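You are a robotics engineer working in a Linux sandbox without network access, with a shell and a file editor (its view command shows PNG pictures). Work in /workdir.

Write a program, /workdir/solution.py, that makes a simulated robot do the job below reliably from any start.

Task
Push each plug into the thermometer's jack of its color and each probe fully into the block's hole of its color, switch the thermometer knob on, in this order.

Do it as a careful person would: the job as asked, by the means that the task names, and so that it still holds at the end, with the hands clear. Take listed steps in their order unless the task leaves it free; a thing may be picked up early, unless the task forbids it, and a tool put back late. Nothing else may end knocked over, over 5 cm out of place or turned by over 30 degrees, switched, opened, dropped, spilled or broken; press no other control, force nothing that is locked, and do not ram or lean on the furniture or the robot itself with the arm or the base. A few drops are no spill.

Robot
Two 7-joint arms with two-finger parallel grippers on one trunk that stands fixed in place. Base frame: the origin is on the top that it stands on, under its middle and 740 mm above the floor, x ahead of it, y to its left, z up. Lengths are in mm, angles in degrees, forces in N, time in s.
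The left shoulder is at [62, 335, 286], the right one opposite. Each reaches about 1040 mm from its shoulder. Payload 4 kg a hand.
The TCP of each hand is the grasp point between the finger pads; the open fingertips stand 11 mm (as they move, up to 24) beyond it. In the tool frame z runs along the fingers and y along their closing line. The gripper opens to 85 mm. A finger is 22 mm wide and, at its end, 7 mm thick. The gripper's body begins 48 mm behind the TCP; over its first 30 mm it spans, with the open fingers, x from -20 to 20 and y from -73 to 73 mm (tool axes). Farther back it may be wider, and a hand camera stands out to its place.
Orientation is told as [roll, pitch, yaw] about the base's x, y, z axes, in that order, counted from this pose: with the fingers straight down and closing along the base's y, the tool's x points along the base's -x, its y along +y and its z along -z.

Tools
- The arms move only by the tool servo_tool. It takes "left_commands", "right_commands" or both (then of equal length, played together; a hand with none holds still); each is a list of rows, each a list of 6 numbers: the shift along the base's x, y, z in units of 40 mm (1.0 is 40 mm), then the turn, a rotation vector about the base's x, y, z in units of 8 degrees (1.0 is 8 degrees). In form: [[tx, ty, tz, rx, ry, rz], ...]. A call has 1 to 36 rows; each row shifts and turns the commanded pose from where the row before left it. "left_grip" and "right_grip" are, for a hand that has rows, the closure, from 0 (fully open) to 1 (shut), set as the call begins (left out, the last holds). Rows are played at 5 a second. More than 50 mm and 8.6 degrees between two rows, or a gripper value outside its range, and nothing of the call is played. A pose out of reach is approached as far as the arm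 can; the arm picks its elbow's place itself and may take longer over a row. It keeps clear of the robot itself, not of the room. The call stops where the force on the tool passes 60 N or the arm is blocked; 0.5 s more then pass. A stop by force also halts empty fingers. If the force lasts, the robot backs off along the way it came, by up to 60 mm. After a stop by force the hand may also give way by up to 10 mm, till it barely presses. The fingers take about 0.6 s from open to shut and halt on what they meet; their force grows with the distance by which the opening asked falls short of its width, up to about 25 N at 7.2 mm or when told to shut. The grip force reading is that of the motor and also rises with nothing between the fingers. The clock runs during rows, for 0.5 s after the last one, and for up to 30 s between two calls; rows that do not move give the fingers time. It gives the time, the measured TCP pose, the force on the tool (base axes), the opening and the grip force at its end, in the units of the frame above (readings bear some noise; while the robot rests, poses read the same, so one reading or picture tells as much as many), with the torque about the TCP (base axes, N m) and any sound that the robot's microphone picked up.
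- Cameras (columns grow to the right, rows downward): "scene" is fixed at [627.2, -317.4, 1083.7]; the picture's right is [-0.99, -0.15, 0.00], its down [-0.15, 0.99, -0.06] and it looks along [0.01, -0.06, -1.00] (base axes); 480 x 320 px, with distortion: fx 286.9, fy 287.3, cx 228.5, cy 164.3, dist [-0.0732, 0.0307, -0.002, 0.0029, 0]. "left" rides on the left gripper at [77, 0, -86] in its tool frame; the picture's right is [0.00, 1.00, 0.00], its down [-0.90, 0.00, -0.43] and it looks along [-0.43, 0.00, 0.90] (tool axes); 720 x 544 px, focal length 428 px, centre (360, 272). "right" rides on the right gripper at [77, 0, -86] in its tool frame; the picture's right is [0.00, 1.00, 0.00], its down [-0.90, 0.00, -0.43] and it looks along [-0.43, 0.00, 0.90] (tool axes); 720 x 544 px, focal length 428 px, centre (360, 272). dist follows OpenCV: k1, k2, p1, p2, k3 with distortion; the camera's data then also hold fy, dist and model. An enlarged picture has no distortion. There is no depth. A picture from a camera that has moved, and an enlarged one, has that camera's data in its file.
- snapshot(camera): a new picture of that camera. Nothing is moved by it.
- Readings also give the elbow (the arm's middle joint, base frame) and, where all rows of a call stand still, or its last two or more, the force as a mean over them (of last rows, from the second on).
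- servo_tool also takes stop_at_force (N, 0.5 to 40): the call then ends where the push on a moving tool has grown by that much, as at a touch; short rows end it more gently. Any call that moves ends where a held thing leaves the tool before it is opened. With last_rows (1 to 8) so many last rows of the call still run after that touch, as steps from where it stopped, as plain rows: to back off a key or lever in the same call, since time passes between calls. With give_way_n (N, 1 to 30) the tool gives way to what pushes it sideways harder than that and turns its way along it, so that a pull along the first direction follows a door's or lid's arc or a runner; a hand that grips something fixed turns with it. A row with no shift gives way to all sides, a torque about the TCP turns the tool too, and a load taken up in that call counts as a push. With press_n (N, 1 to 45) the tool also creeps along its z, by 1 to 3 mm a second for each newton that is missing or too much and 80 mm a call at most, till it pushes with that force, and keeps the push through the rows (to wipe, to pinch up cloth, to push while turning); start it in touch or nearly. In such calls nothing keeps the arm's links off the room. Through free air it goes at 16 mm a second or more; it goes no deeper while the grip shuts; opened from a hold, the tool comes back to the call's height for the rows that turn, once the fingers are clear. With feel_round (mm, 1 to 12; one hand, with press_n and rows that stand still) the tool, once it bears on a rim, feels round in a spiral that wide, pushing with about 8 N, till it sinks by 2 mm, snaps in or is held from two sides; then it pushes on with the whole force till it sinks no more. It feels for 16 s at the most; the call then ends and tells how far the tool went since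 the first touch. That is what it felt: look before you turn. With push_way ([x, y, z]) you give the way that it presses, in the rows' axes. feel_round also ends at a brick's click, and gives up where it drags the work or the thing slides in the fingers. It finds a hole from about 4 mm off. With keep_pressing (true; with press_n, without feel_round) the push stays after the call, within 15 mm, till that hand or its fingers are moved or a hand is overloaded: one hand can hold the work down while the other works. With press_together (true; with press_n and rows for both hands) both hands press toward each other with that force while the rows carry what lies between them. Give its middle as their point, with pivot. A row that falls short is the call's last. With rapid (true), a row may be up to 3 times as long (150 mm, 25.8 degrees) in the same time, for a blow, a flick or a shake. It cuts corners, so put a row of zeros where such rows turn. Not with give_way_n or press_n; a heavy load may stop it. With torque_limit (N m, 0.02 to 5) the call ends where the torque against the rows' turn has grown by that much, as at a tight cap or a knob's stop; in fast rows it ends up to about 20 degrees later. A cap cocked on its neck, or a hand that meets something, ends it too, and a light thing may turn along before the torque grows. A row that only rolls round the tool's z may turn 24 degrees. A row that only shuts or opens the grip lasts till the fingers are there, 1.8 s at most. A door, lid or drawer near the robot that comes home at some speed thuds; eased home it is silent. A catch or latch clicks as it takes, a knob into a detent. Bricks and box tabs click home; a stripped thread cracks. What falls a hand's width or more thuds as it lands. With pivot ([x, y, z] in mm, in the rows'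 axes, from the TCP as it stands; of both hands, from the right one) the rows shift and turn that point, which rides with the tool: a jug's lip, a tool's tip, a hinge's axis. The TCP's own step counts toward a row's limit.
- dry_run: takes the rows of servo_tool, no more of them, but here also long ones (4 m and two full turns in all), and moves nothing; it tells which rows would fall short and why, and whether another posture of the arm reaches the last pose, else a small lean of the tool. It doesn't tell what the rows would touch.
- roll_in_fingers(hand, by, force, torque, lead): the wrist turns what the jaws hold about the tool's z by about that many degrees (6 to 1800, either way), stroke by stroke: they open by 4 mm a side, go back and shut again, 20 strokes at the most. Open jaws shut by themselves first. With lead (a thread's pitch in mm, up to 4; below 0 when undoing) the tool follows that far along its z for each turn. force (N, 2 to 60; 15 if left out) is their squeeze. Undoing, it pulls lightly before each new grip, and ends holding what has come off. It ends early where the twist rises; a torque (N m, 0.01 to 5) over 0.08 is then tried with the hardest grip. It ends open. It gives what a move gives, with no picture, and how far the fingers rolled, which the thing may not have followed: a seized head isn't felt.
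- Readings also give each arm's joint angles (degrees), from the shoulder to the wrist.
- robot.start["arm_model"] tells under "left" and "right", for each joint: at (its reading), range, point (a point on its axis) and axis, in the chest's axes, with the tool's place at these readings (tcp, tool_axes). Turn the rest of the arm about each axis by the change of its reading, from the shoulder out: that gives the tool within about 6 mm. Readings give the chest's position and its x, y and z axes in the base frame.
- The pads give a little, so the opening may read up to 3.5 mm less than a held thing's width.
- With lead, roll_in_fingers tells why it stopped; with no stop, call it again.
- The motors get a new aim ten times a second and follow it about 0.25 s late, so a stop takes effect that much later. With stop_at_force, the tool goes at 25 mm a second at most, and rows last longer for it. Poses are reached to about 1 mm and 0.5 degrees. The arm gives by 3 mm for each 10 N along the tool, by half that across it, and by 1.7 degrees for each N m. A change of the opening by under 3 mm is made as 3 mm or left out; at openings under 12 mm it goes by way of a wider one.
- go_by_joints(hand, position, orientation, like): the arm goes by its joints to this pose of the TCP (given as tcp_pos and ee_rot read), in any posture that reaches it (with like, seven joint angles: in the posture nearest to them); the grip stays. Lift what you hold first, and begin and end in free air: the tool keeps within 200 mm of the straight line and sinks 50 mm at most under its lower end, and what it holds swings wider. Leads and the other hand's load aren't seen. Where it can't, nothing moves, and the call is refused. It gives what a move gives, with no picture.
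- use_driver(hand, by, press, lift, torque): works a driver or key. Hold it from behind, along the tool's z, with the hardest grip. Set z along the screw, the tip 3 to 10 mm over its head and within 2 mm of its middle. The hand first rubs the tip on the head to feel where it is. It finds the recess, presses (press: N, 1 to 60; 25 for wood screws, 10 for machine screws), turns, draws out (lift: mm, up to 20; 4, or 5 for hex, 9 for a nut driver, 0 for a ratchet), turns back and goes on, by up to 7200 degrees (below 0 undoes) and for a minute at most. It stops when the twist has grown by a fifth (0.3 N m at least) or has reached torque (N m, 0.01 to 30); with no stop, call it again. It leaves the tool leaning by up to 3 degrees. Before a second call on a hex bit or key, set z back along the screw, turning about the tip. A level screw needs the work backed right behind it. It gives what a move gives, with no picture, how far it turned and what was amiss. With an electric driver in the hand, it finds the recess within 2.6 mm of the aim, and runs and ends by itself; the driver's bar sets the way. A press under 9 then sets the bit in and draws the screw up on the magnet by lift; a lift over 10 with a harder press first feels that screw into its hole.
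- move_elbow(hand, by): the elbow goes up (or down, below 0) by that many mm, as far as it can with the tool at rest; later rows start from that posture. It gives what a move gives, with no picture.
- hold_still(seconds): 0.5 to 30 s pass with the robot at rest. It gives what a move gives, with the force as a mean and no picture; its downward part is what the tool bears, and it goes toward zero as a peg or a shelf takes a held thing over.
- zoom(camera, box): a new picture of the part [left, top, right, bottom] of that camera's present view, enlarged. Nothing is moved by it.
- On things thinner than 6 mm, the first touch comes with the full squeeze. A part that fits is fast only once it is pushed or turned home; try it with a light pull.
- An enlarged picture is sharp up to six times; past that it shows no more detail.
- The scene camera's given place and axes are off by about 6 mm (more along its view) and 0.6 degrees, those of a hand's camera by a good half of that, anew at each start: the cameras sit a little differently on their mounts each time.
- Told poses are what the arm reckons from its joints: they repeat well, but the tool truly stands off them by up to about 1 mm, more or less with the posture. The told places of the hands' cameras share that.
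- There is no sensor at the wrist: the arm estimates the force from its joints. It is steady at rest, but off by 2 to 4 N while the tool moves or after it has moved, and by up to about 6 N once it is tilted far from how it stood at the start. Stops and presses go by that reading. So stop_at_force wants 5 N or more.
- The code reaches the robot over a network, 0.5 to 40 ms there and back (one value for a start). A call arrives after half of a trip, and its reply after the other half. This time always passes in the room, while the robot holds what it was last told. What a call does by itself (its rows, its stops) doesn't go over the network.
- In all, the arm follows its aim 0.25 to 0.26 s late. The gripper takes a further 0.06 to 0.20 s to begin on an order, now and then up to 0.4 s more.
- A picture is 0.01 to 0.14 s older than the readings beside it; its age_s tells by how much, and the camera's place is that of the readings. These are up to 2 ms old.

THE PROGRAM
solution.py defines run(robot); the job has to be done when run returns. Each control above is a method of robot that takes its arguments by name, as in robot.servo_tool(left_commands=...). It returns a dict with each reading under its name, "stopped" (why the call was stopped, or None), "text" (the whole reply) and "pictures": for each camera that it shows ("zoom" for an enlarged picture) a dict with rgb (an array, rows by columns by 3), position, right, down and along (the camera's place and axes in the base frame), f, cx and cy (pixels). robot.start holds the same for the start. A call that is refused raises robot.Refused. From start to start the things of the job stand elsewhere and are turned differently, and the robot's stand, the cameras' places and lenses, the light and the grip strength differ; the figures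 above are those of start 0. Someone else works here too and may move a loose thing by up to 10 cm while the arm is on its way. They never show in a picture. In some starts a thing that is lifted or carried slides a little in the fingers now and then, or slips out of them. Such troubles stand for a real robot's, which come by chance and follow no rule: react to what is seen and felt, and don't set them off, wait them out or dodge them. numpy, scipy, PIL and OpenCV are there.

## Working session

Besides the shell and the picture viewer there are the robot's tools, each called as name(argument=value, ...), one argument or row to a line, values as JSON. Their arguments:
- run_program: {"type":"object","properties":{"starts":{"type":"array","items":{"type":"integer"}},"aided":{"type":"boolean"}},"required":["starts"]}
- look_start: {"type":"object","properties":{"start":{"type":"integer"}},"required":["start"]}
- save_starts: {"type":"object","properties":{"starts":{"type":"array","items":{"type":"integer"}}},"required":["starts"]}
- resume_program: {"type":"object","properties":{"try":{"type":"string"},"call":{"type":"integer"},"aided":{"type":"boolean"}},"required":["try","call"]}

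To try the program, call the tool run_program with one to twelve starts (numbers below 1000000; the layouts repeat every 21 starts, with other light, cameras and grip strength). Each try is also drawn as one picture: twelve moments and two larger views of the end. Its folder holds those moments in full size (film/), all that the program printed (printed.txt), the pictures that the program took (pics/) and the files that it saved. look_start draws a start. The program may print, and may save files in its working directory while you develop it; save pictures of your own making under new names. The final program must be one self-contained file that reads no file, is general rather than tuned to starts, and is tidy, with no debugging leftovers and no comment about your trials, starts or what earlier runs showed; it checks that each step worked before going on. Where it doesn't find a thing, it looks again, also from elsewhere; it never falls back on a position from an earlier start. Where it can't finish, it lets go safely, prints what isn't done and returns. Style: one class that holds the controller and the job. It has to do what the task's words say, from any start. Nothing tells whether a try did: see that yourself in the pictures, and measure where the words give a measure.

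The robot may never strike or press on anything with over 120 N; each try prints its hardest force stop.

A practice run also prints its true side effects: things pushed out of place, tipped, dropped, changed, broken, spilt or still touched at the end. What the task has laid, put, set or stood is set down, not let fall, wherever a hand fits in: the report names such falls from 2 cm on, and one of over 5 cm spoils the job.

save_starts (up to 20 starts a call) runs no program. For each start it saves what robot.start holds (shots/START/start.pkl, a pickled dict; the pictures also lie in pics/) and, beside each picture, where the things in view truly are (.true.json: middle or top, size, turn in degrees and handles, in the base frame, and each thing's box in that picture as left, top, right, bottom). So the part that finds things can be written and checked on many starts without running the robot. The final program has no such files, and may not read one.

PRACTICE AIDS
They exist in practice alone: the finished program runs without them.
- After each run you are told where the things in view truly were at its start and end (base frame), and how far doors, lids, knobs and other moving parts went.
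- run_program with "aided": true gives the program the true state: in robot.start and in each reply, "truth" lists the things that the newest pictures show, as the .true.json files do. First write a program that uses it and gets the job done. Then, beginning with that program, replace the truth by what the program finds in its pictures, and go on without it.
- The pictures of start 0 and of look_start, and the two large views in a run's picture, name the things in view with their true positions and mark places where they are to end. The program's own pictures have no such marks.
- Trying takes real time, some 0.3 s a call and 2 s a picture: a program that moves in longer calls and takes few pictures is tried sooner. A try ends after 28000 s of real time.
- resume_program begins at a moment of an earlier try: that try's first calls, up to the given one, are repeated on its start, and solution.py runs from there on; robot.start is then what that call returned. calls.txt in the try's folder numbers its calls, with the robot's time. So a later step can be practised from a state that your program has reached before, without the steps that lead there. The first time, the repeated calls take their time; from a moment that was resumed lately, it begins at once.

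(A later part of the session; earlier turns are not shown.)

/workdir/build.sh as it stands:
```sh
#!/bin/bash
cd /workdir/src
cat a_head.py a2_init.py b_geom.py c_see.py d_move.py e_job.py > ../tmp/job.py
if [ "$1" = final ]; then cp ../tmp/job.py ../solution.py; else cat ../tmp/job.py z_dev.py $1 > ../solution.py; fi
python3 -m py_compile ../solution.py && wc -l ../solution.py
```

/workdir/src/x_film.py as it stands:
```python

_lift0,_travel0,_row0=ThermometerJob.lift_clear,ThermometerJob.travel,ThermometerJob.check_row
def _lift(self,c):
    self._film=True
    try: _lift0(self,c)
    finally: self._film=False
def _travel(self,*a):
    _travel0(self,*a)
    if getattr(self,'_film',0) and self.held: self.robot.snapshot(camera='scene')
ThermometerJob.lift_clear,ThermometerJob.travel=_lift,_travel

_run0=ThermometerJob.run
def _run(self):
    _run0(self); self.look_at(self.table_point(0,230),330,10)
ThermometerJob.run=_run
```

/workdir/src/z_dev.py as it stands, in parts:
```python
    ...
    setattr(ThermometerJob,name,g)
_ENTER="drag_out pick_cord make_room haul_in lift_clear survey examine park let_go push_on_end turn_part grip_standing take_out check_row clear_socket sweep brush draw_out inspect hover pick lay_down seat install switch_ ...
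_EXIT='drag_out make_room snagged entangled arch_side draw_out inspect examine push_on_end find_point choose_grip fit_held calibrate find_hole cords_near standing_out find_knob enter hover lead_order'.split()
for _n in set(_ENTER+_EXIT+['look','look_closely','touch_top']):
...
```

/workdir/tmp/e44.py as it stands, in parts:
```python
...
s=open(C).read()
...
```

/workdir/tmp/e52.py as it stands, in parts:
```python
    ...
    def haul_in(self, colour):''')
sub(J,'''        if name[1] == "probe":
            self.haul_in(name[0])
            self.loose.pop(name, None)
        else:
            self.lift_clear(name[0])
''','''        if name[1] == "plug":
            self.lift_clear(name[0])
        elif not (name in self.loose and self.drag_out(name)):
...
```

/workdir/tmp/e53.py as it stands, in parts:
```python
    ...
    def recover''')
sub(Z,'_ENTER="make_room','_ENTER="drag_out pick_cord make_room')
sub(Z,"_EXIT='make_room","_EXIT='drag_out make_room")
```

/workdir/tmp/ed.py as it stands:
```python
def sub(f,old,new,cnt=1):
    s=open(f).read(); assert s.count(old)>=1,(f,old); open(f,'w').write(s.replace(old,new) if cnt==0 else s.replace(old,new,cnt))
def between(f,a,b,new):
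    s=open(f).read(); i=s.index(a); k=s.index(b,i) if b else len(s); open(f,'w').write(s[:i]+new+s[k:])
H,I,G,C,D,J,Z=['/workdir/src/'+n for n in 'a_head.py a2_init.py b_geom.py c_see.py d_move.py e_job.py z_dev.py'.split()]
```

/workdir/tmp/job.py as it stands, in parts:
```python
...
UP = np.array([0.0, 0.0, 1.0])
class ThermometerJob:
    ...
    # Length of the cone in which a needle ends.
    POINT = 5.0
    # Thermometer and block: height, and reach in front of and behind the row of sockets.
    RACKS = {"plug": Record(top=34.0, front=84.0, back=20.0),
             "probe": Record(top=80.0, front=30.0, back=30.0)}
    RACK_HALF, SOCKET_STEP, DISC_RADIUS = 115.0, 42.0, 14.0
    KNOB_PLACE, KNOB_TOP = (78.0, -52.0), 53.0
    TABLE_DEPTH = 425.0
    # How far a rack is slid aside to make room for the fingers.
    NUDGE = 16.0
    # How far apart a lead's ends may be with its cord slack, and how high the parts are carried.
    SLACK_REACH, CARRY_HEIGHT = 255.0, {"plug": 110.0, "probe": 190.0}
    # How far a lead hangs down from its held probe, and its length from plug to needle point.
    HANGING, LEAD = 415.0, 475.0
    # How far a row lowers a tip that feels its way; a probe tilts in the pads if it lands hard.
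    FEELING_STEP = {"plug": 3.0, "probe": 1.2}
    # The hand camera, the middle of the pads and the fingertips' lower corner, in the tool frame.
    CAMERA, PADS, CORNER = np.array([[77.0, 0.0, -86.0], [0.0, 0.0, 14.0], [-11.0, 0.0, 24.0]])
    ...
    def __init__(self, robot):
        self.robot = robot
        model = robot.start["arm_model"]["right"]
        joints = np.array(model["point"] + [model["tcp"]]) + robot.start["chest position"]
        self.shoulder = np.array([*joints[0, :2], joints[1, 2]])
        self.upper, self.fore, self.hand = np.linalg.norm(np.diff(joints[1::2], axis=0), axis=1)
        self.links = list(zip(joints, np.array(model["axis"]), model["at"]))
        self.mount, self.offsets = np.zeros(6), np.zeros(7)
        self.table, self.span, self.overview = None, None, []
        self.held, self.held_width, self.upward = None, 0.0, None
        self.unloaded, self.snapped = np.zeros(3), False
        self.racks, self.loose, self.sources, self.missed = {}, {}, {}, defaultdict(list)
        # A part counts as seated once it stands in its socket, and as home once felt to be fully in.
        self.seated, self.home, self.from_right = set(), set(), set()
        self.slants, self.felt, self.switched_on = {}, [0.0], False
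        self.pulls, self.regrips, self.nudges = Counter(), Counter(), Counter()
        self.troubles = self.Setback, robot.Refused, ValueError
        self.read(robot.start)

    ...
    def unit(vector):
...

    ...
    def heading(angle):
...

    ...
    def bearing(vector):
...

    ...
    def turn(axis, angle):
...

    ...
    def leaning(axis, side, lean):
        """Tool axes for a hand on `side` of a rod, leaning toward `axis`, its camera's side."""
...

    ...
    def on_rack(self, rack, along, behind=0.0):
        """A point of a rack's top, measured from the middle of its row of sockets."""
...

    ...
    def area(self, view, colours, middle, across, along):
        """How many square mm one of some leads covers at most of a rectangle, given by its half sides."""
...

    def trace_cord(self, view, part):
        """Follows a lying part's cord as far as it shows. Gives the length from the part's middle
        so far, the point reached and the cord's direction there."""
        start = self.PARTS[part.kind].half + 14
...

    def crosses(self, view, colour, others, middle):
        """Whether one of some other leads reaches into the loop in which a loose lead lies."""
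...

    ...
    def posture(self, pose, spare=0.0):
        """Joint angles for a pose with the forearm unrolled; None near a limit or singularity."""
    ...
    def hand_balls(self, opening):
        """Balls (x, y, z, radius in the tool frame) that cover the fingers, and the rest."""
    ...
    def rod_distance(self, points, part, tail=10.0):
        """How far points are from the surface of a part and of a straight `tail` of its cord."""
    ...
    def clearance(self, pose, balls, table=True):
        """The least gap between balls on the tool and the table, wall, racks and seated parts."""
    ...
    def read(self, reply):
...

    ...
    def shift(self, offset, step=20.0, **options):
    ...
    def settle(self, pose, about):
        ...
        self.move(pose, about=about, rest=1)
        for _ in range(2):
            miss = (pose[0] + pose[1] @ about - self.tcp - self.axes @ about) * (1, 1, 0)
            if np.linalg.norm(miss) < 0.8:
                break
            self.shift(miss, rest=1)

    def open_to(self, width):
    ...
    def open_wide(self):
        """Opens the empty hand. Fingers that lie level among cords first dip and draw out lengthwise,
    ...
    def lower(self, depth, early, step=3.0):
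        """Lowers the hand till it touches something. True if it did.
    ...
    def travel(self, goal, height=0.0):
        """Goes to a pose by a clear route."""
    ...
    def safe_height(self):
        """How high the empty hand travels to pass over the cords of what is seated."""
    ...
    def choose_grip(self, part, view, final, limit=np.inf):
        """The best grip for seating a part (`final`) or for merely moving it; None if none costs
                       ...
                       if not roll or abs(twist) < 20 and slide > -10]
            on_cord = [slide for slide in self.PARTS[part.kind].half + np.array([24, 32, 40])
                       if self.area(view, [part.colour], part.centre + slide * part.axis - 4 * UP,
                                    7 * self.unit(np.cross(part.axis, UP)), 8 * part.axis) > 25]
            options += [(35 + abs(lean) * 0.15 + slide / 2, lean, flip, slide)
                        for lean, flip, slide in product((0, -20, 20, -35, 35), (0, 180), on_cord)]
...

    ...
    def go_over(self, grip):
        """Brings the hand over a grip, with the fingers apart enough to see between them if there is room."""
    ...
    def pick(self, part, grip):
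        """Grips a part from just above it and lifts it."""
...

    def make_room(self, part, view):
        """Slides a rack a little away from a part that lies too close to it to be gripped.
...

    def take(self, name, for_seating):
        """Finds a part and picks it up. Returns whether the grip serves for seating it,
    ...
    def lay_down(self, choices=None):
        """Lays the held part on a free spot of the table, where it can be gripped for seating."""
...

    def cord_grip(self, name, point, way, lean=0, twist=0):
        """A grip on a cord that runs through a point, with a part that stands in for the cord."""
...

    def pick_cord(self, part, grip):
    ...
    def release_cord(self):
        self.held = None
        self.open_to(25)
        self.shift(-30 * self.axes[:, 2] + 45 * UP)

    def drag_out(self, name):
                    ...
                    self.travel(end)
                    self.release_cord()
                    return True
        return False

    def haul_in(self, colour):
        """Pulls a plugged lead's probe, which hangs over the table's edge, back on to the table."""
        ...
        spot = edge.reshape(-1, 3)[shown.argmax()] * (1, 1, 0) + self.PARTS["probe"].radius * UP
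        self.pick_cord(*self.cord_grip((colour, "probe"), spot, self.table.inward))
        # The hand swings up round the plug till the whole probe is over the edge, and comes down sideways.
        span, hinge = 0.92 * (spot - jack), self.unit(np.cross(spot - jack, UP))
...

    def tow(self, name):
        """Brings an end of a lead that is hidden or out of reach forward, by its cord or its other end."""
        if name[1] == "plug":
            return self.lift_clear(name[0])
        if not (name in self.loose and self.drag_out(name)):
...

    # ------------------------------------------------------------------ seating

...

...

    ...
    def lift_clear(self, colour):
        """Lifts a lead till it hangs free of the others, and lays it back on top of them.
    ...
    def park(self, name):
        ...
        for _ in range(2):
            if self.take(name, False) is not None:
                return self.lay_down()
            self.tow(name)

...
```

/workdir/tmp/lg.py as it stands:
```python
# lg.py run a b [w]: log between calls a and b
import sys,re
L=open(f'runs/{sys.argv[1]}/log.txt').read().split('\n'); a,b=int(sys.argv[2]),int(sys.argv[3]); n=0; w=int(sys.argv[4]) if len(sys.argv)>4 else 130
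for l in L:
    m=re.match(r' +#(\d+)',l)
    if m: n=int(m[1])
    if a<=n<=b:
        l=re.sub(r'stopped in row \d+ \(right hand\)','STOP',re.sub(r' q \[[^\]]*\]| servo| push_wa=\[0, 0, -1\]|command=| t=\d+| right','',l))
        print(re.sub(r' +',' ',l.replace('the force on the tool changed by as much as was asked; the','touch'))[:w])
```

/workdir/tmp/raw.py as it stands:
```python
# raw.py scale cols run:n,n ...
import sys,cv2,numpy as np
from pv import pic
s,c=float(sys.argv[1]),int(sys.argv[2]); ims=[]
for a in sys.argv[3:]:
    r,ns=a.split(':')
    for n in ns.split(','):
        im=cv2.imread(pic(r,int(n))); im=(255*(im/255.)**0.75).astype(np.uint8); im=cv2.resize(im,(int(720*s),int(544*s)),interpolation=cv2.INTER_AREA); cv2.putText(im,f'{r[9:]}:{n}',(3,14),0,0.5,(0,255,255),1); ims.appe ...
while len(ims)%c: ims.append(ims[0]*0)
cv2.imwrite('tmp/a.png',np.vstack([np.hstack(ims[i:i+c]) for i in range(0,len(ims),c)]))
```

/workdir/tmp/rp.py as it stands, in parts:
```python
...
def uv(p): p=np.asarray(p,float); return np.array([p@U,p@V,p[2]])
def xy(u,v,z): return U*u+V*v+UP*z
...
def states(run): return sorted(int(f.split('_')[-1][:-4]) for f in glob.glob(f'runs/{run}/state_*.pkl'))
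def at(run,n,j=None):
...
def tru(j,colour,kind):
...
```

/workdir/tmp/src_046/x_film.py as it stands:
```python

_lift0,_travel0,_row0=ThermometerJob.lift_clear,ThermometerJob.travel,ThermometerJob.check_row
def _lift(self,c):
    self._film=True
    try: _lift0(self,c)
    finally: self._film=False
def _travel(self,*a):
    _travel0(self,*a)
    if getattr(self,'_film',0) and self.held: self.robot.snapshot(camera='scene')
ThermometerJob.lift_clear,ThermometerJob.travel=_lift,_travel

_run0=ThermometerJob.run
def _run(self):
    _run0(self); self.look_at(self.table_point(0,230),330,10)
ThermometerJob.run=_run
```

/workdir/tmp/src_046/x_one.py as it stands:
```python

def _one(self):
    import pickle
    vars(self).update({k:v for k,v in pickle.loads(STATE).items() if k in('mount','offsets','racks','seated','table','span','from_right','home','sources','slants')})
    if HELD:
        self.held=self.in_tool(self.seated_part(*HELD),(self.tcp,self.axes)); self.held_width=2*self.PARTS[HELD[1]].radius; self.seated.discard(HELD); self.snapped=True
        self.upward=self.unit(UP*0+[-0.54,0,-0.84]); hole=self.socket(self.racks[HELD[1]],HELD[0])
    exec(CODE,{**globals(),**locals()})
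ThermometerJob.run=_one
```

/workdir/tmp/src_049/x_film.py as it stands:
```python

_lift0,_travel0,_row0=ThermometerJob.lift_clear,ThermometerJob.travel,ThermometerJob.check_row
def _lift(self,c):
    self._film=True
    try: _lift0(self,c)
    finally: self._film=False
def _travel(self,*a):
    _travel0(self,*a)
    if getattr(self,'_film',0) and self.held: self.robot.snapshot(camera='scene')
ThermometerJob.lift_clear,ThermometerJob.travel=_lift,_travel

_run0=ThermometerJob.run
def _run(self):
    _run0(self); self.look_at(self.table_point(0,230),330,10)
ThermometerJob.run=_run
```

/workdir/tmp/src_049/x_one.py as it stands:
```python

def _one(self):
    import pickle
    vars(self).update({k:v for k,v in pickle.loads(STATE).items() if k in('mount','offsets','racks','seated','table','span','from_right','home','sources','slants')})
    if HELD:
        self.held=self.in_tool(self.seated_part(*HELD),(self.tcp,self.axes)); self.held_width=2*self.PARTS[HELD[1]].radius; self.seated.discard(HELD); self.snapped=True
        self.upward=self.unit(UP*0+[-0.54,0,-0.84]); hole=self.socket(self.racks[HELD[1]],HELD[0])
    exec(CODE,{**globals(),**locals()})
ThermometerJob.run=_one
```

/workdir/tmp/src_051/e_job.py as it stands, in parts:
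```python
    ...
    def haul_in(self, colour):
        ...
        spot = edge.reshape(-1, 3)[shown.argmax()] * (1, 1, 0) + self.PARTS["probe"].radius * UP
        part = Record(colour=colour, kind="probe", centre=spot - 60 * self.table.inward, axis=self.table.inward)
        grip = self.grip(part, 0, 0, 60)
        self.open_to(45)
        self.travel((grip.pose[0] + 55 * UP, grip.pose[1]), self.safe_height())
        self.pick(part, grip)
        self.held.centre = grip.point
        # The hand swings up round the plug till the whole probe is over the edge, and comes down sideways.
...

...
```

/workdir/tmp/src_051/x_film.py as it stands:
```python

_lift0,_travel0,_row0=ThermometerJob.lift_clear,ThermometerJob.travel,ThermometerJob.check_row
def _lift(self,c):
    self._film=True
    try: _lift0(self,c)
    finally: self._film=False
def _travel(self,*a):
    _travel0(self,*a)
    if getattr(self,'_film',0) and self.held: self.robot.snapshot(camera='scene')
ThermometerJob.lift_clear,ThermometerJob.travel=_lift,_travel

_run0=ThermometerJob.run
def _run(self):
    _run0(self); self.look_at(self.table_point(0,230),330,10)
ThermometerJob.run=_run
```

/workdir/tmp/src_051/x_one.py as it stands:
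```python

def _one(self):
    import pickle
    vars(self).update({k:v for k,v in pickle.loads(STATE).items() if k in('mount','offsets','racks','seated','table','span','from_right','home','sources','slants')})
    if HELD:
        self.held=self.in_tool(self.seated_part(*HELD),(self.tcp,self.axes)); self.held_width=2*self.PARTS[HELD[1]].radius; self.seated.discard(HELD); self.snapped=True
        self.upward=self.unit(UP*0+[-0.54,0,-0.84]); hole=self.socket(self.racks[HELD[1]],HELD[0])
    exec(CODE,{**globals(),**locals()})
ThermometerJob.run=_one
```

View /workdir/tmp/a.png

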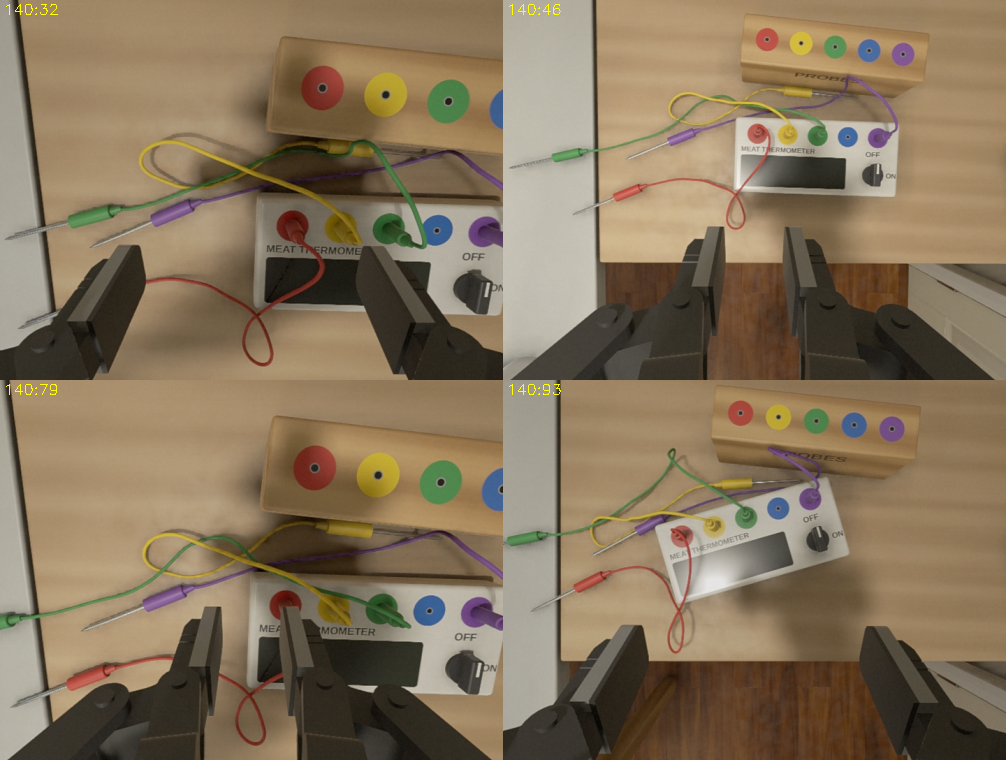

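```bash
cd /workdir && export PYTHONPATH=$PYTHONPATH:tmp && ./build.sh x_film.py; cat > tmp/t128.py <<'E'
from rp import *
for run,n in (('044_start140',329),('044_start140',639),('044_start140',786)):
    n=max(s for s in states(run) if s<=n)
    j,v=at(run,n); print(n,tru(j,'yellow','probe'),{k:(uv(r.centre),round(r.yaw+45,1)) for k,r in j.racks.items()})
    p=j.loose.get(('yellow','probe')) or Record(colour='yellow',kind='probe',centre=xy(678.8,259.4,7),axis=j.heading(175-45.))
    R=dict(j.racks)
    for a,b in ((16,0),(24,0),(32,0),(40,0),(48,0),(32,16),(40,16),(40,32)):
        j.racks['probe']=Record(**{**vars(R['probe']),'centre':R['probe'].centre+a*j.heading(R['probe'].yaw+90)})
        j.racks['plug']=Record(**{**vars(R['plug']),'centre':R['plug'].centre-b*j.heading(R['plug'].yaw+90)})
        g=j.choose_grip(p,v,False)
        print(a,b,g and (g.lean,g.twist,g.slide,g.roll,round(g.cost),round(g.room,1)))
E
python tmp/t128.py
```

```text
2062 ../solution.py
329 truth [709.2 255.3   7. ] hd=174 tilt=90 {'plug': (array([709.2, 190.9,  34. ]), np.float64(-2.2)), 'probe': (array([719.3, 291.9,  80. ]), np.float64(-5.8))}
16 0 None
24 0 None
32 0 None
40 0 (-20, -40, -35, 0, 80, 3.8)
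48 0 (-20, -40, -35, 0, 80, 3.8)
32 16 (20, 165, -9, 12, 259, 3.7)
40 16 (-35, -28, -35, 0, 47, 5.3)
40 32 (-35, -28, -35, 0, 47, 5.3)
639 truth [712.1 255.3   7. ] hd=174 tilt=90 {'plug': (array([707.6, 191.9,  34. ]), np.float64(0.0)), 'probe': (array([719.1, 291.7,  80. ]), np.float64(-5.9))}
16 0 None
24 0 None
32 0 None
40 0 (-20, 220, -35, 0, 321, 4.0)
48 0 (-20, -28, -9, 0, 25, 5.5)
32 16 (-20, -15, 0, -12, 36, 3.8)
40 16 (-35, -28, 0, 0, 22, 4.3)
40 32 (-35, -28, 0, 0, 22, 5.2)
786 truth [712.1 255.3   7. ] hd=174 tilt=90 {'plug': (array([707.7, 191. ,  34. ]), np.float64(0.4)), 'probe': (array([718.9, 290.9,  80. ]), np.float64(-5.8))}
16 0 None
24 0 None
32 0 None
40 0 (-20, 220, -35, 0, 320, 4.6)
48 0 (20, -15, -9, -12, 192, 3.9)
32 16 (-20, -15, 0, -12, 36, 3.6)
40 16 (-35, -28, 0, 0, 22, 4.2)
40 32 (-35, -28, 0, 0, 22, 4.9)
```

```bash
cd /workdir && export PYTHONPATH=$PYTHONPATH:tmp && cat > tmp/e55.py <<'E'
from ed import *
between(C,'    def trace_cord(','    def crosses(self','')
between(J,'    def cord_grip(','    def haul_in(','')
sub(J,'''        self.pick_cord(*self.cord_grip((colour, "probe"), spot, self.table.inward))
''','''        part = Record(colour=colour, kind="probe", centre=spot - 60 * self.table.inward, axis=self.table.inward)
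        grip = self.grip(part, 0, 0, 60)
        self.go_over(grip)
        self.pick(part, grip)
        self.held.centre = grip.point
''')
sub(J,'''        self.release_cord()
''','''        self.held = None
        self.open_to(45)
        self.shift(60 * UP)
''')
between(J,'''        if name[1] == "plug":
            return self.lift_clear''','''    # ------------------------------------------------------------------ seating''','''        if name[1] == "probe":
            self.haul_in(name[0])
            self.loose.pop(name, None)
        else:
            self.lift_clear(name[0])

''')
sub(J,'''        for _ in range(2):
            if self.take(name, False) is not None:
                return self.lay_down()
            self.tow(name)
''','''        if self.take(name, False) is not None:
            self.lay_down()
''')
between(J,'    def make_room(','    def take(','''    def wall_toward(self, rack, point):
        """The side of a rack that faces a point: its middle on the table, the way into the rack,
        half its length and its distance from the point."""
        frame, middle = self.turn(UP, rack.yaw), self.on_rack(rack, 0, (rack.back - rack.front) / 2) * (1, 1, 0)
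        local, half = ((point - middle) @ frame)[:2], np.array([self.RACK_HALF, (rack.back + rack.front) / 2])
        side = np.argmax(np.abs(local) - half)
        way = -np.sign(local[side]) * frame[:, side]
        return Record(middle=middle - half[side] * way, way=way, half=half[1 - side], gap=abs(local[side]) - half[side])

    def slide_rack(self, kind, part, distance):
        """Pushes a rack away from a part with the shut fingers. False if they find no room for it."""
        wall, (fingers, body) = self.wall_toward(self.racks[kind], part.centre), self.hand_balls(0)
        spots = wall.middle + np.outer(np.arange(12 - wall.half, wall.half - 11, 10), np.cross(UP, wall.way))
        for spot, lean, yaw in product(sorted(spots, key=lambda spot: np.linalg.norm(spot - part.centre)),
                                       (90, 75, 60), (0, 180, 90, -90)):
            axes = self.leaning(UP, self.heading(self.bearing(-wall.way) + yaw), lean)
            tcp = spot - (16 if yaw % 180 == 0 else 12) * wall.way + 22 * UP - 24 * axes[:, 2]
            if (all(self.posture((tcp + offset, axes), 6) is not None for offset in (0, 70 * UP, distance * wall.way))
                    and self.rod_distance(tcp + fingers[:, :3] @ axes.T, part).min() > 7
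                    and self.clearance((tcp + 5 * wall.way, axes), body) > 0):
                self.slid[kind] += distance
                self.open_to(0)
                self.travel((tcp + 70 * UP, axes), self.safe_height())
                self.lower(70, 10)
                self.shift((distance + 5) * wall.way, 3, stop_at_force=20)
                self.shift(-10 * wall.way)
                self.shift(70 * UP)
                self.open_wide()
                return True
        return False

    def make_room(self, part, view):
        """Slides the racks a little away from a part that lies too close to them to be gripped.
        False if that would not help."""
        racks, walls = self.racks, {kind: self.wall_toward(rack, part.centre) for kind, rack in self.racks.items()}
        choices = [[0] + [distance for distance in (16, 28, 40)
                          if 0 < wall.gap < 50 and self.slid[kind] + distance < self.SLIDING] for kind, wall in walls.items()]
        for distances in sorted(product(*choices), key=sum)[1:]:
            self.racks = {kind: Record(**{**vars(rack), "centre": rack.centre + distance * walls[kind].way})
                          for (kind, rack), distance in zip(racks.items(), distances)}
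            helps, self.racks = self.choose_grip(part, view, False, 100), racks
            if helps and any(self.slide_rack(kind, part, distance) for kind, distance in zip(racks, distances) if distance):
                return True
        return False

''')
sub(H,'''    # How far a rack is slid aside to make room for the fingers.
    NUDGE = 16.0''','''    # How far a rack may be slid aside in all, to make room for the fingers.
    SLIDING = 45.0''')
sub(I,'self.pulls, self.regrips, self.nudges','self.pulls, self.regrips, self.slid')
sub(Z,'_ENTER="drag_out pick_cord make_room','_ENTER="slide_rack make_room')
sub(Z,"_EXIT='drag_out make_room","_EXIT='make_room")
E
python tmp/e55.py; grep -n "NUDGE\|nudges" src/*.py; python tmp/mk.py 044_start140 307 None "self.attempt(self.park,('yellow','probe')); self.open_wide(); self.look_at(self.table_point(-60,200),420,10)"
```

```text
state 307
```

resume_program(
  try="044_start140",
  call=306,
  aided=true,
)

```text
start 140: the program ran to its end; ended at 661 s after 69 calls; force stops 0; side effects: none; picture: runs/046_start140/film.png
truly, at the start (base frame, mm): red lead middle [937.0, -425.0, 2.0]; red plug middle [874.0, -534.0, 6.0], turned -41.0 degrees; red probe middle [819.0, -531.0, 7.0], turned -41.0 degrees; yellow lead middle [816.0, -499.0, 2.0]; yellow plug middle [734.0, -599.0, 6.0], turned -69.0 degrees; yellow probe middle [686.0, -571.0, 7.0], turned -69.0 degrees; green lead middle [556.0, -89.0, 2.0]; green plug middle [482.0, -191.0, 6.0], turned -46.0 degrees; green probe middle [427.0, -184.0, 7.0], turned -46.0 degrees; blue lead middle [932.0, -526.0, 2.0]; blue plug middle [858.0, -628.0, 6.0], turned -46.0 degrees; blue probe middle [803.0, -621.0, 7.0], turned -46.0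 degrees; purple lead middle [634.0, -128.0, 2.0]; purple plug middle [567.0, -236.0, 6.0], turned -45.0 degrees; purple probe middle [513.0, -230.0, 7.0], turned -45.0 degrees; thermometer knob middle [651.0, -460.0, 43.0], turned to 0.0 degrees (shut 0.0, open 90.0)
truly, at the end (base frame, mm): red lead middle [437.0, -243.0, 36.0]; red plug middle [517.0, -301.0, 53.0], turned 154.0 degrees; red probe middle [254.0, -180.0, 9.0], turned 56.0 degrees; yellow lead middle [392.0, -295.0, 52.0]; yellow plug middle [476.0, -291.0, 52.0], turned 149.0 degrees; yellow probe middle [434.0, -336.0, 6.0], turned -120.0 degrees; green lead middle [450.0, -282.0, 68.0]; green plug middle [435.0, -283.0, 52.0], turned 173.0 degrees; green probe middle [428.0, -391.0, 6.0], turned 139.0 degrees; blue lead middle [932.0, -526.0, 2.0]; blue plug middle [857.0, -628.0, 6.0], turned -46.0 degrees; blue probe middle [804.0, -622.0, 7.0], turned -46.0 degrees; purple lead middle [401.0, -329.0, 31.0]; purple plug middle [353.0, -264.0, 50.0], turned 149.0 degrees; purple probe middle [507.0, -190.0, 7.0], turned 168.0 degrees; thermometer knob middle [370.0, -214.0, 53.0], turned to 0.0 degrees (shut 0.0, open 90.0)
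truly, parts that move: thermometer knob turns from 0 (shut) to 90 (open) degrees: 0 at the start, 0 to 0 on the way, 0 at the end
real 151 s
```

```bash
cd /workdir && export PYTHONPATH=$PYTHONPATH:tmp && cat runs/046_start140/printed.txt | head -5; python tmp/lg.py 046_start140 28 70 150 | grep -vE 'truth|loose|go_home|choose_grip None' | cut -c1-140 | head -80; ls runs/046_start140/pics/*.png | tail -9 | tr '\n' ' '
```

```text
real 151 s
 #28 9 [696.4 178.5 325.5] F [-1.1 -2.7 1.4] w 85.2 
 #29 18 [756.7 192.8 122.2] F [0.4 0.6 2.5] w 85.2 
 #30 snapshot
< examine <yellow probe c=[679. 259.2 7. ] hd=175 sl=-0 m=0.15>
> make_room (<yellow probe c=[679. 259.2 7. ] hd=175 sl=-0 m=0.15>,<view 25>)
< choose_grip <grip -20 -40 -35 r0 cost 93>
> slide_rack (probe,<yellow probe c=[679. 259.2 7. ] hd=175 sl=-0 m=0.15>,40)
 #31 3 grip=1.0 [756.7 192.8 122.3] F [0.4 0.7 2.5] w 1.9 
 #32 13 [674.9 244.2 116.2] F [-0.3 -0.8 1.5] w 1.9 
 #33 2 [677.3 242.7 114.3] F [-1.1 -1. 0.8] w 1.9 
 #34 24 stop_at=6 [676.7 243.5 66.8] F [ 1.1 -0.7 2.6] w 1.9 STOP: touch
 #35 16 stop_at=20 [682.1 286.2 67. ] F [ 0. -4. 4.1] w 1.9 
 #36 1 [680.6 278.5 66.5] F [1.1 0.1 1.9] w 1.9 
 #37 4 [680.9 277.8 136.4] F [-0.6 -0.6 -0.9] w 1.9 
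 #38 3 grip=0.0 [680.9 278. 136.5] F [-0.8 -0.7 0.1] w 85.2 
< make_room True
> inspect ((yellow,probe))
 #39 8 [678.3 188.6 144.5] F [-0.6 -0.4 1.8] w 85.2 
 #40 snapshot
> sweep (((yellow,probe)))
 #41 10 [618.1 90.7 345.2] F [ 0.1 -0.5 1.6] w 85.2 
 #42 snapshot
 #43 8 [783.1 65.5 301.8] F [-0.5 -2.5 0.8] w 85.2 
 #44 snapshot
 #45 9 [618.3 180.6 276. ] F [ 0.6 -0.1 1. ] w 85.2 
 #46 snapshot
 #47 8 [674.8 202. 144.2] F [-1.1 -0.6 2. ] w 85.2 
 #48 snapshot
< inspect (<yellow probe c=[674.5 273.5 7. ] hd=174 sl=-0 m=0.17>,<view 48>)
< choose_grip <grip -35 180 60 r0 cost 127>
> hover (<yellow probe c=[674.5 273.5 7. ] hd=174 sl=-0 m=0.17>,<view 48>,<grip -35 180 60 r0 cost 127>)
 #49 3 grip=0.47 [674.8 202. 144.5] F [-1.2 -0.6 1.9] w 45.3 
 #50 19 [607.8 280.1 81.4] F [ 2. -2. 0.2] w 45.3 
 #51 snapshot
< hover <yellow probe c=[675. 273.4 7. ] hd=175 sl=-0 m=0.17>
> pick (<yellow probe c=[675. 273.4 7. ] hd=175 sl=-0 m=0.17>,<grip -35 180 60 r0 cost -1>)
 #52 3 grip=0.75 [608. 279.9 81.2] F [ 2. -2. 0.1] w 21.1 
 #53 3 [608.5 279.2 42.2] F [ 1.7 -1.8 0.5] w 21.1 
 #54 7 stop_at=6 [608.4 279.2 25.6] F [ 0.9 -1.8 1.8] w 21.1 STOP: touch 
 #55 1 [608.4 279.2 26.6] F [ 1.1 -1.8 0.6] w 21.1 
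 #56 4 grip=1.0 [608.3 279.1 26.6] F [ 1.1 -1.9 0.4] w 2.5 
 #57 4 [608.2 279.4 71.9] F [ 0.4 -1.3 -0.2] w 2.5 
> lay_down ()
 #58 19 [513. 153.7 342.4] F [ 0.3 -2.1 -6.5] w 2.5 
 #59 36 [487.1 71.3 75.7] F [1.6 0.3 3.9] w 2.5 
 #60 2 [487.7 71.5 62.1] F [ 1.3 -1.6 18. ] w 2.5 
 #61 2 [488.1 71.3 61.6] F [-0.4 -2.7 28.5] w 2.5 
> let_go (<yellow probe c=[426.3 52.1 7. ] hd=17 sl=0>)
 #62 14 stop_at=6 [488.3 71.4 62.4] F [1.1 0.1 5.8] w 2.5 STOP: touch 
 #63 14 stop_at=6 [488.8 71.3 62.6] F [2.5 0.8 5. ] w 2.5 STOP: touch 
 #64 14 stop_at=6 [489. 71.2 62.5] F [2.5 1.3 4.6] w 2.5 STOP: touch 
 #65 3 grip=0.81 [489.8 70.9 62.8] F [ 2.4 -0.2 4.3] w 16.1 
 #66 4 [505.7 76.9 132. ] F [2.5 1.2 1.3] w 16.4 
 #67 3 grip=0.0 [505.7 77. 131.8] F [2.5 1.2 1.6] w 85.2 
 #68 19 [561. 95.6 302.7] F [ 0.3 -0.7 1.2] w 85.2 
 #69 snapshot

runs/046_start140/pics/380_right.png runs/046_start140/pics/383_right.png runs/046_start140/pics/394_right.png runs/046_start140/pics/396_right.png runs/046_start140/pics/398_right.png runs/046_start140/pics/400_right.png runs/046_start140/pics/402_right.png runs/046_start140/pics/406_right.png runs/046_start140/pics/425_right.png 
```

View /workdir/runs/046_start140/film.png

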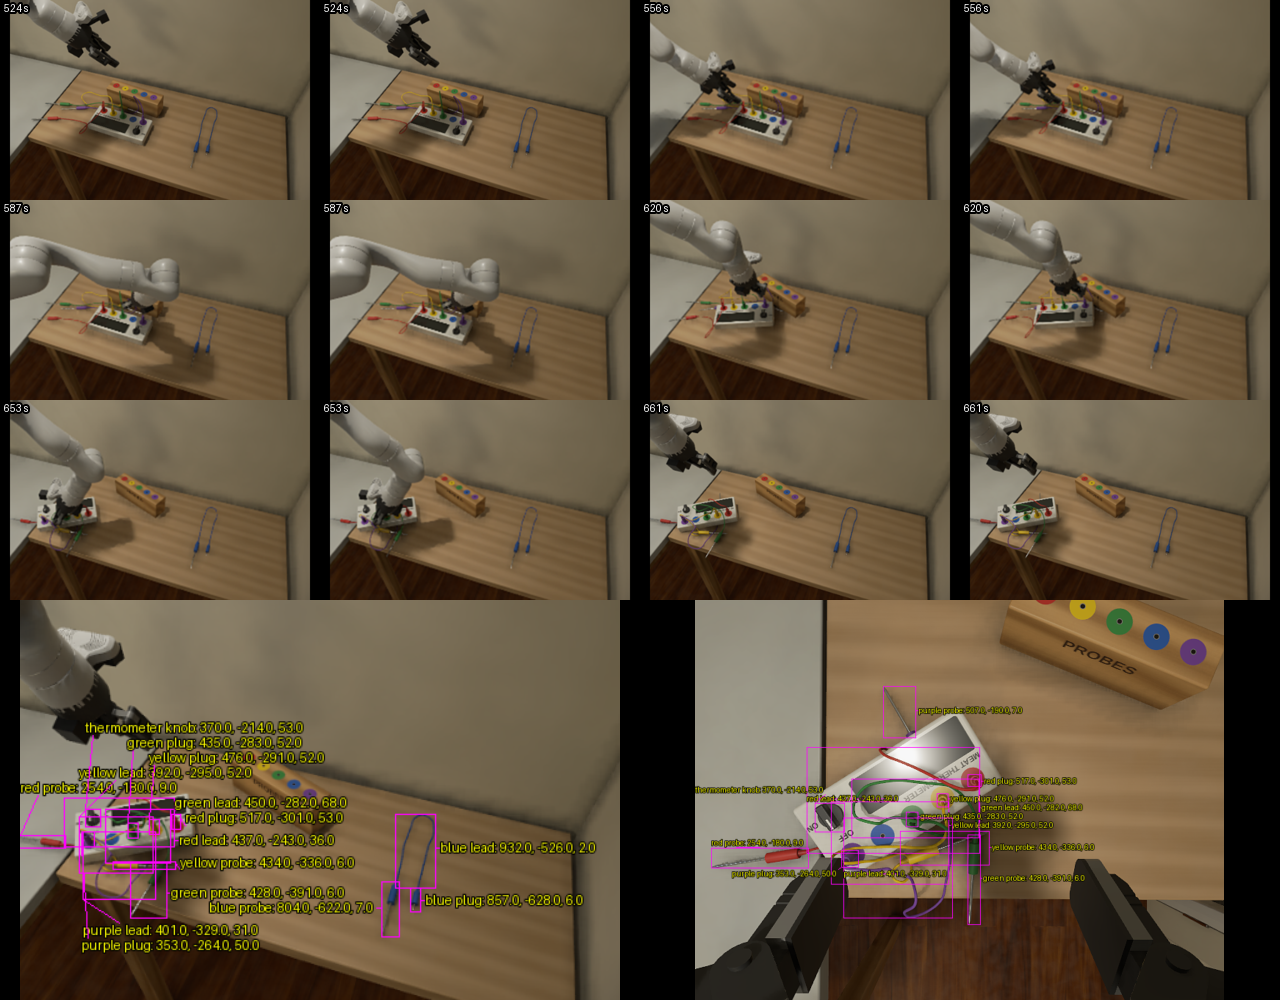

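```bash
cd /workdir && export PYTHONPATH=$PYTHONPATH:tmp && cat > tmp/t129.py <<'E'
import re,glob,numpy as np
rows=[]
for f in sorted(glob.glob('runs/0[34]*_start*/log.txt')):
    if int(f[5:8])<36: continue
    L=open(f).read().split('\n')
    for i,l in enumerate(L):
        m=re.match(r'> pick \(<(\w+) (\w+).*<grip (\S+) (\S+) (\S+)',l)
        if not m: continue
        seq=[];g=False
        for x in L[i+1:i+40]:
            if x.startswith(('!!','> let_go','> brush','< fit_held')): break
            k=re.match(r' +#(\d+) t=\d+ servo command=(\d+) (.*?)\[([^]]*)\] q .* F \[([^]]*)\]',x)
            if not k: continue
            if g and k[3].strip(): break
            if g: seq.append((int(k[1]),float(k[4].split()[2]),np.array(k[5].split(),float)))
            if 'grip=1.0' in k[3]: g=True
        if len(seq)>1:
            d=[s[2][2]-seq[0][2][2] for s in seq[1:]]; k=int(np.argmin(d))
            rows.append((d[k],f[5:-8],seq[k+1][0],m[1],m[2],m[5],seq[k+1][1],seq[0][2],seq[k+1][2]))
d=np.array([r[0] for r in rows]); print(len(d),np.percentile(d,[0,0.5,1,2,5,25,50]).round(1))
for r in sorted(rows,key=lambda r:r[0])[:22]: print('%.1f'%r[0],*r[1:])
E
python tmp/t129.py
```

```text
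1161 [-8.5 -5.2 -4.5 -3.6 -2.7 -0.7  0.4]
-8.5 040_start87 688 red probe 12 265.3 [ 0.2  0.9 -1.7] [  4.2   5.1 -10.2]
-7.9 040_start104 676 red probe -7 222.0 [-1.3 -0.1 -0.1] [ 2.1 -1.6 -8. ]
-6.4 038_start47 376 blue plug 0 55.3 [2.2 2.3 5.3] [-4.   0.4 -1.1]
-6.3 046_start140 58 yellow probe 60 342.4 [ 0.4 -1.3 -0.2] [ 0.3 -2.1 -6.5]
-5.8 040_start121 355 red probe 0 118.7 [-1.1  0.7 -0.4] [-2.8 -0.6 -6.2]
-5.2 042_start115 56 purple plug 6 98.8 [-0.5  0.4  2.1] [-2.4 -2.8 -3.1]
-5.2 037_start72 811 purple probe 7 238.1 [ 0.1 -0.5 -0.4] [-1.8  1.3 -5.6]
-5.0 044_start133 372 blue plug 6 129.7 [-1.3 -0.3  2.4] [ 0.  -0.9 -2.6]
-4.9 037_start72 221 green plug 6 130.2 [-0.7 -0.3  2.1] [-1.7 -0.5 -2.8]
-4.6 041_start6 179 yellow probe 60 287.9 [ 1.  -0.6 -0.6] [-0.1  0.4 -5.2]
-4.6 040_start100 192 yellow plug 6 129.7 [-1.6 -0.4  1.1] [ 0.7  2.  -3.5]
-4.6 042_start93 697 red probe 7 238.3 [1.1 2.5 3.1] [-0.4  1.9 -1.5]
-4.5 042_start115 108 green plug 6 129.2 [-0.9  0.9  2.4] [-3.2 -3.4 -2.1]
-4.4 040_start100 54 purple plug 6 129.4 [0.4 0.8 1.8] [ 0.7  1.6 -2.6]
-4.4 042_start100 203 yellow plug 6 97.5 [-1.8 -1.3  0.2] [ 1.1  0.1 -4.2]
-4.4 044_start133 449 green probe 7 206.7 [-1.7 -1.7  2.2] [ 1.1 -0.3 -2.2]
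-4.4 037_start72 525 green probe 7 208.1 [-1.6  3.3  0.6] [-1.1  1.9 -3.8]
-4.2 044_start133 733 red probe 7 208.5 [ 0.1 -1.1  0.6] [-1.1 -3.1 -3.6]
-4.0 039_start37 32 yellow plug 0 532.5 [ 0.1  1.3 -2. ] [-4.3  0.  -6. ]
-4.0 042_start99 243 red plug 0 110.5 [-2.3  1.6  2.5] [ 1.3 -1.3 -1.5]
-3.8 042_start115 842 red probe 7 237.4 [-0.6 -1.5  0.2] [-2.6 -1.9 -3.6]
-3.7 038_start72 234 red plug 6 98.9 [-0.8  0.4  0.1] [-1.6 -0.1 -3.6]
```

```bash
cd /workdir && export PYTHONPATH=$PYTHONPATH:tmp && cat > tmp/e56.py <<'E'
from ed import *
between(J,'''            on_cord = [slide for slide in''','''            options += [(35''','''            across, on_cord = self.unit(np.cross(part.axis, UP)), []
            for slide in self.PARTS[part.kind].half + np.array([24, 32, 40]):
                spot = part.centre + slide * part.axis - 4 * UP
                if (self.area(view, [part.colour], spot, 7 * across, 8 * part.axis) > 25
                        and self.area(view, self.COLOURS.keys() - {part.colour}, spot, 12 * across, 12 * part.axis) < 15):
                    on_cord.append(slide)
''')
sub(J,'self.lower(70, 10)','self.lower(70, 60)')
E
python tmp/e56.py; python tmp/mk.py 044_start140 307 None "self.attempt(self.park,('yellow','probe')); self.open_wide(); self.look_at(self.table_point(-60,200),420,10)"
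```

```text
state 307
```

resume_program(
  try="044_start140",
  call=306,
  aided=true,
)

```text
start 140: the program ran to its end; ended at 623 s after 48 calls; force stops 0; side effects: none; picture: runs/047_start140/film.png
truly, at the start (base frame, mm): red lead middle [937.0, -425.0, 2.0]; red plug middle [874.0, -534.0, 6.0], turned -41.0 degrees; red probe middle [819.0, -531.0, 7.0], turned -41.0 degrees; yellow lead middle [816.0, -499.0, 2.0]; yellow plug middle [734.0, -599.0, 6.0], turned -69.0 degrees; yellow probe middle [686.0, -571.0, 7.0], turned -69.0 degrees; green lead middle [556.0, -89.0, 2.0]; green plug middle [482.0, -191.0, 6.0], turned -46.0 degrees; green probe middle [427.0, -184.0, 7.0], turned -46.0 degrees; blue lead middle [932.0, -526.0, 2.0]; blue plug middle [858.0, -628.0, 6.0], turned -46.0 degrees; blue probe middle [803.0, -621.0, 7.0], turned -46.0 degrees; purple lead middle [634.0, -128.0, 2.0]; purple plug middle [567.0, -236.0, 6.0], turned -45.0 degrees; purple probe middle [513.0, -230.0, 7.0], turned -45.0 degrees; thermometer knob middle [651.0, -460.0, 43.0], turned to 0.0 degrees (shut 0.0, open 90.0)
truly, at the end (base frame, mm): red lead middle [452.0, -324.0, 35.0]; red plug middle [501.0, -267.0, 46.0], turned -32.0 degrees; red probe middle [336.0, -205.0, 7.0], turned -135.0 degrees; yellow lead middle [563.0, -207.0, 31.0]; yellow plug middle [541.0, -280.0, 46.0], turned -38.0 degrees; yellow probe middle [696.0, -304.0, 7.0], turned 39.0 degrees; green lead middle [581.0, -237.0, 30.0]; green plug middle [580.0, -294.0, 46.0], turned -12.0 degrees; green probe middle [424.0, -148.0, 7.0], turned 60.0 degrees; blue lead middle [932.0, -526.0, 2.0]; blue plug middle [857.0, -628.0, 6.0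], turned -46.0 degrees; blue probe middle [804.0, -622.0, 7.0], turned -46.0 degrees; purple lead middle [656.0, -270.0, 38.0]; purple plug middle [660.0, -321.0, 47.0], turned -36.0 degrees; purple probe middle [478.0, -218.0, 7.0], turned -99.0 degrees; thermometer knob middle [637.0, -368.0, 43.0], turned to 0.0 degrees (shut 0.0, open 90.0)
truly, parts that move: thermometer knob turns from 0 (shut) to 90 (open) degrees: 0 at the start, 0 to 0 on the way, 0 at the end
real 94 s
```

```bash
cd /workdir && export PYTHONPATH=$PYTHONPATH:tmp && python tmp/lg.py 047_start140 30 70 150 | grep -vE 'truth|loose|go_home|choose_grip None' | cut -c1-140 | head -40; ls runs/047_start140/pics/*.png | tail -4 | tr '\n' ' '; python tmp/raw.py 0.7 3 047_start140:25,43,48
```

```text
 #30 3 grip=1.0 [756.6 194.9 122.3] F [ 0. -0.2 2.2] w 1.9 
 #31 13 [677.1 243.5 116.3] F [ 0.8 -0.2 1.5] w 1.9 
 #32 24 stop_at=6 [676.1 243.5 66.5] F [ 0.1 -0.9 2.3] w 1.9 STOP: touch
 #33 7 stop_at=6 [676. 244.2 65. ] F [ 0.8 -0. 1.1] w 1.9 STOP: touch 
 #34 7 stop_at=6 [676.6 244.6 54.9] F [0.4 0.8 1.9] w 1.9 STOP: touch 
 #35 16 stop_at=20 [681.9 285.3 54.7] F [ 0.4 -5.3 4.7] w 1.9 
 #36 1 [679.6 278.8 53.9] F [ 0.7 -2.3 2.2] w 1.9 
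 #37 4 [680. 278.2 124.4] F [-0.6 -1.3 0.1] w 1.9 
 #38 3 grip=0.0 [680.3 278.2 124.7] F [-0.5 -1.1 0.4] w 85.2 
< make_room True
> inspect ((yellow,probe))
 #39 8 [677.2 188.4 143.5] F [-0.2 -1.2 2.4] w 85.2 
 #40 snapshot
< inspect (<yellow probe c=[676.6 280.9 7. ] hd=173 sl=0 m=0.13>,<view 40>)
> examine ((yellow,probe),<yellow probe c=[676.6 280.9 7. ] hd=173 sl=0 m=0.13>,<view 40>)
 #41 12 [597.5 215. 123.8] F [-1.2 -2.3 1. ] w 85.2 
 #42 snapshot
 #43 9 [696.3 177.8 325.2] F [-0.2 -1.6 0.6] w 85.2 
 #44 18 [754.1 214.7 123.5] F [0.1 0.1 1.3] w 85.2 
 #45 snapshot
< examine <yellow probe c=[676.1 281.1 7. ] hd=173 sl=0 m=0.15>
> make_room (<yellow probe c=[676.1 281.1 7. ] hd=173 sl=0 m=0.15>,<view 40>)
< make_room False
 #46 3 grip=0.0 [754.1 214.7 123.4] F [0.2 0.1 1.3] w 85.2 
 #47 11 [647.9 95.8 302.3] F [-0.6 -1. 1.4] w 85.2 
 #48 snapshot

runs/047_start140/pics/394_right.png runs/047_start140/pics/396_right.png runs/047_start140/pics/399_right.png runs/047_start140/pics/403_right.png 
```

View /workdir/tmp/a.png

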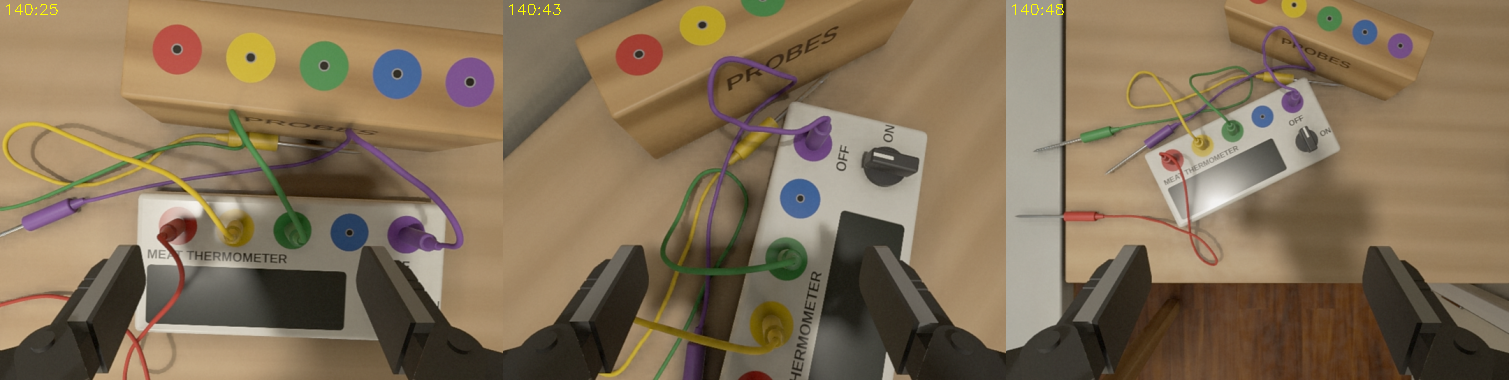

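```bash
cd /workdir && export PYTHONPATH=$PYTHONPATH:tmp && cat > tmp/e57.py <<'E'
from ed import *
s=open('tmp/src_051/e_job.py').read(); old=s[s.index('    def make_room('):s.index('    def take(')]
between(J,'    def wall_toward(','    def take(',old)
sub(H,'''    # How far a rack may be slid aside in all, to make room for the fingers.
    SLIDING = 45.0''','''    # How far a rack is slid aside to make room for the fingers.
    NUDGE = 16.0''')
sub(I,'self.pulls, self.regrips, self.slid','self.pulls, self.regrips, self.nudges')
sub(Z,'_ENTER="slide_rack make_room','_ENTER="unhook make_room')
sub(Z,'_ENTER="unhook make_room','_ENTER="make_room')
E
python tmp/e57.py; diff -r tmp/src_051 src | grep -c '^[<>]'; python tmp/mk.py 044_start140 285 None "self.attempt(self.park,('red','probe')); self.attempt(self.park,('yellow','probe')); self.open_wide(); self.look_at(self.table_point(-60,200),420,10)"
```

```text
83
state 285
```

resume_program(
  try="044_start140",
  call=284,
  aided=true,
)

```text
start 140: the program ran to its end; ended at 583 s after 55 calls; force stops 0; side effects: none; picture: runs/048_start140/film.png
truly, at the start (base frame, mm): red lead middle [937.0, -425.0, 2.0]; red plug middle [874.0, -534.0, 6.0], turned -41.0 degrees; red probe middle [819.0, -531.0, 7.0], turned -41.0 degrees; yellow lead middle [816.0, -499.0, 2.0]; yellow plug middle [734.0, -599.0, 6.0], turned -69.0 degrees; yellow probe middle [686.0, -571.0, 7.0], turned -69.0 degrees; green lead middle [556.0, -89.0, 2.0]; green plug middle [482.0, -191.0, 6.0], turned -46.0 degrees; green probe middle [427.0, -184.0, 7.0], turned -46.0 degrees; blue lead middle [932.0, -526.0, 2.0]; blue plug middle [858.0, -628.0, 6.0], turned -46.0 degrees; blue probe middle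 [803.0, -621.0, 7.0], turned -46.0 degrees; purple lead middle [634.0, -128.0, 2.0]; purple plug middle [567.0, -236.0, 6.0], turned -45.0 degrees; purple probe middle [513.0, -230.0, 7.0], turned -45.0 degrees; thermometer knob middle [651.0, -460.0, 43.0], turned to 0.0 degrees (shut 0.0, open 90.0)
truly, at the end (base frame, mm): red lead middle [497.0, -326.0, 38.0]; red plug middle [578.0, -307.0, 46.0], turned -60.0 degrees; red probe middle [354.0, -220.0, 7.0], turned -112.0 degrees; yellow lead middle [601.0, -244.0, 40.0]; yellow plug middle [606.0, -337.0, 46.0], turned -66.0 degrees; yellow probe middle [697.0, -344.0, 7.0], turned 35.0 degrees; green lead middle [605.0, -272.0, 41.0]; green plug middle [635.0, -368.0, 46.0], turned -40.0 degrees; green probe middle [419.0, -156.0, 7.0], turned -120.0 degrees; blue lead middle [932.0, -526.0, 2.0]; blue plug middle [857.0, -628.0, 6.0], turned -46.0 degrees; blue probe middle [804.0, -622.0, 7.0], turned -46.0 degrees; purple lead middle [657.0, -332.0, 42.0]; purple plug middle [693.0, -429.0, 46.0], turned -58.0 degrees; purple probe middle [475.0, -214.0, 7.0], turned 68.0 degrees; thermometer knob middle [651.0, -460.0, 43.0], turned to 0.0 degrees (shut 0.0, open 90.0)
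truly, parts that move: thermometer knob turns from 0 (shut) to 90 (open) degrees: 0 at the start, 0 to 0 on the way, 0 at the end
real 81 s
```

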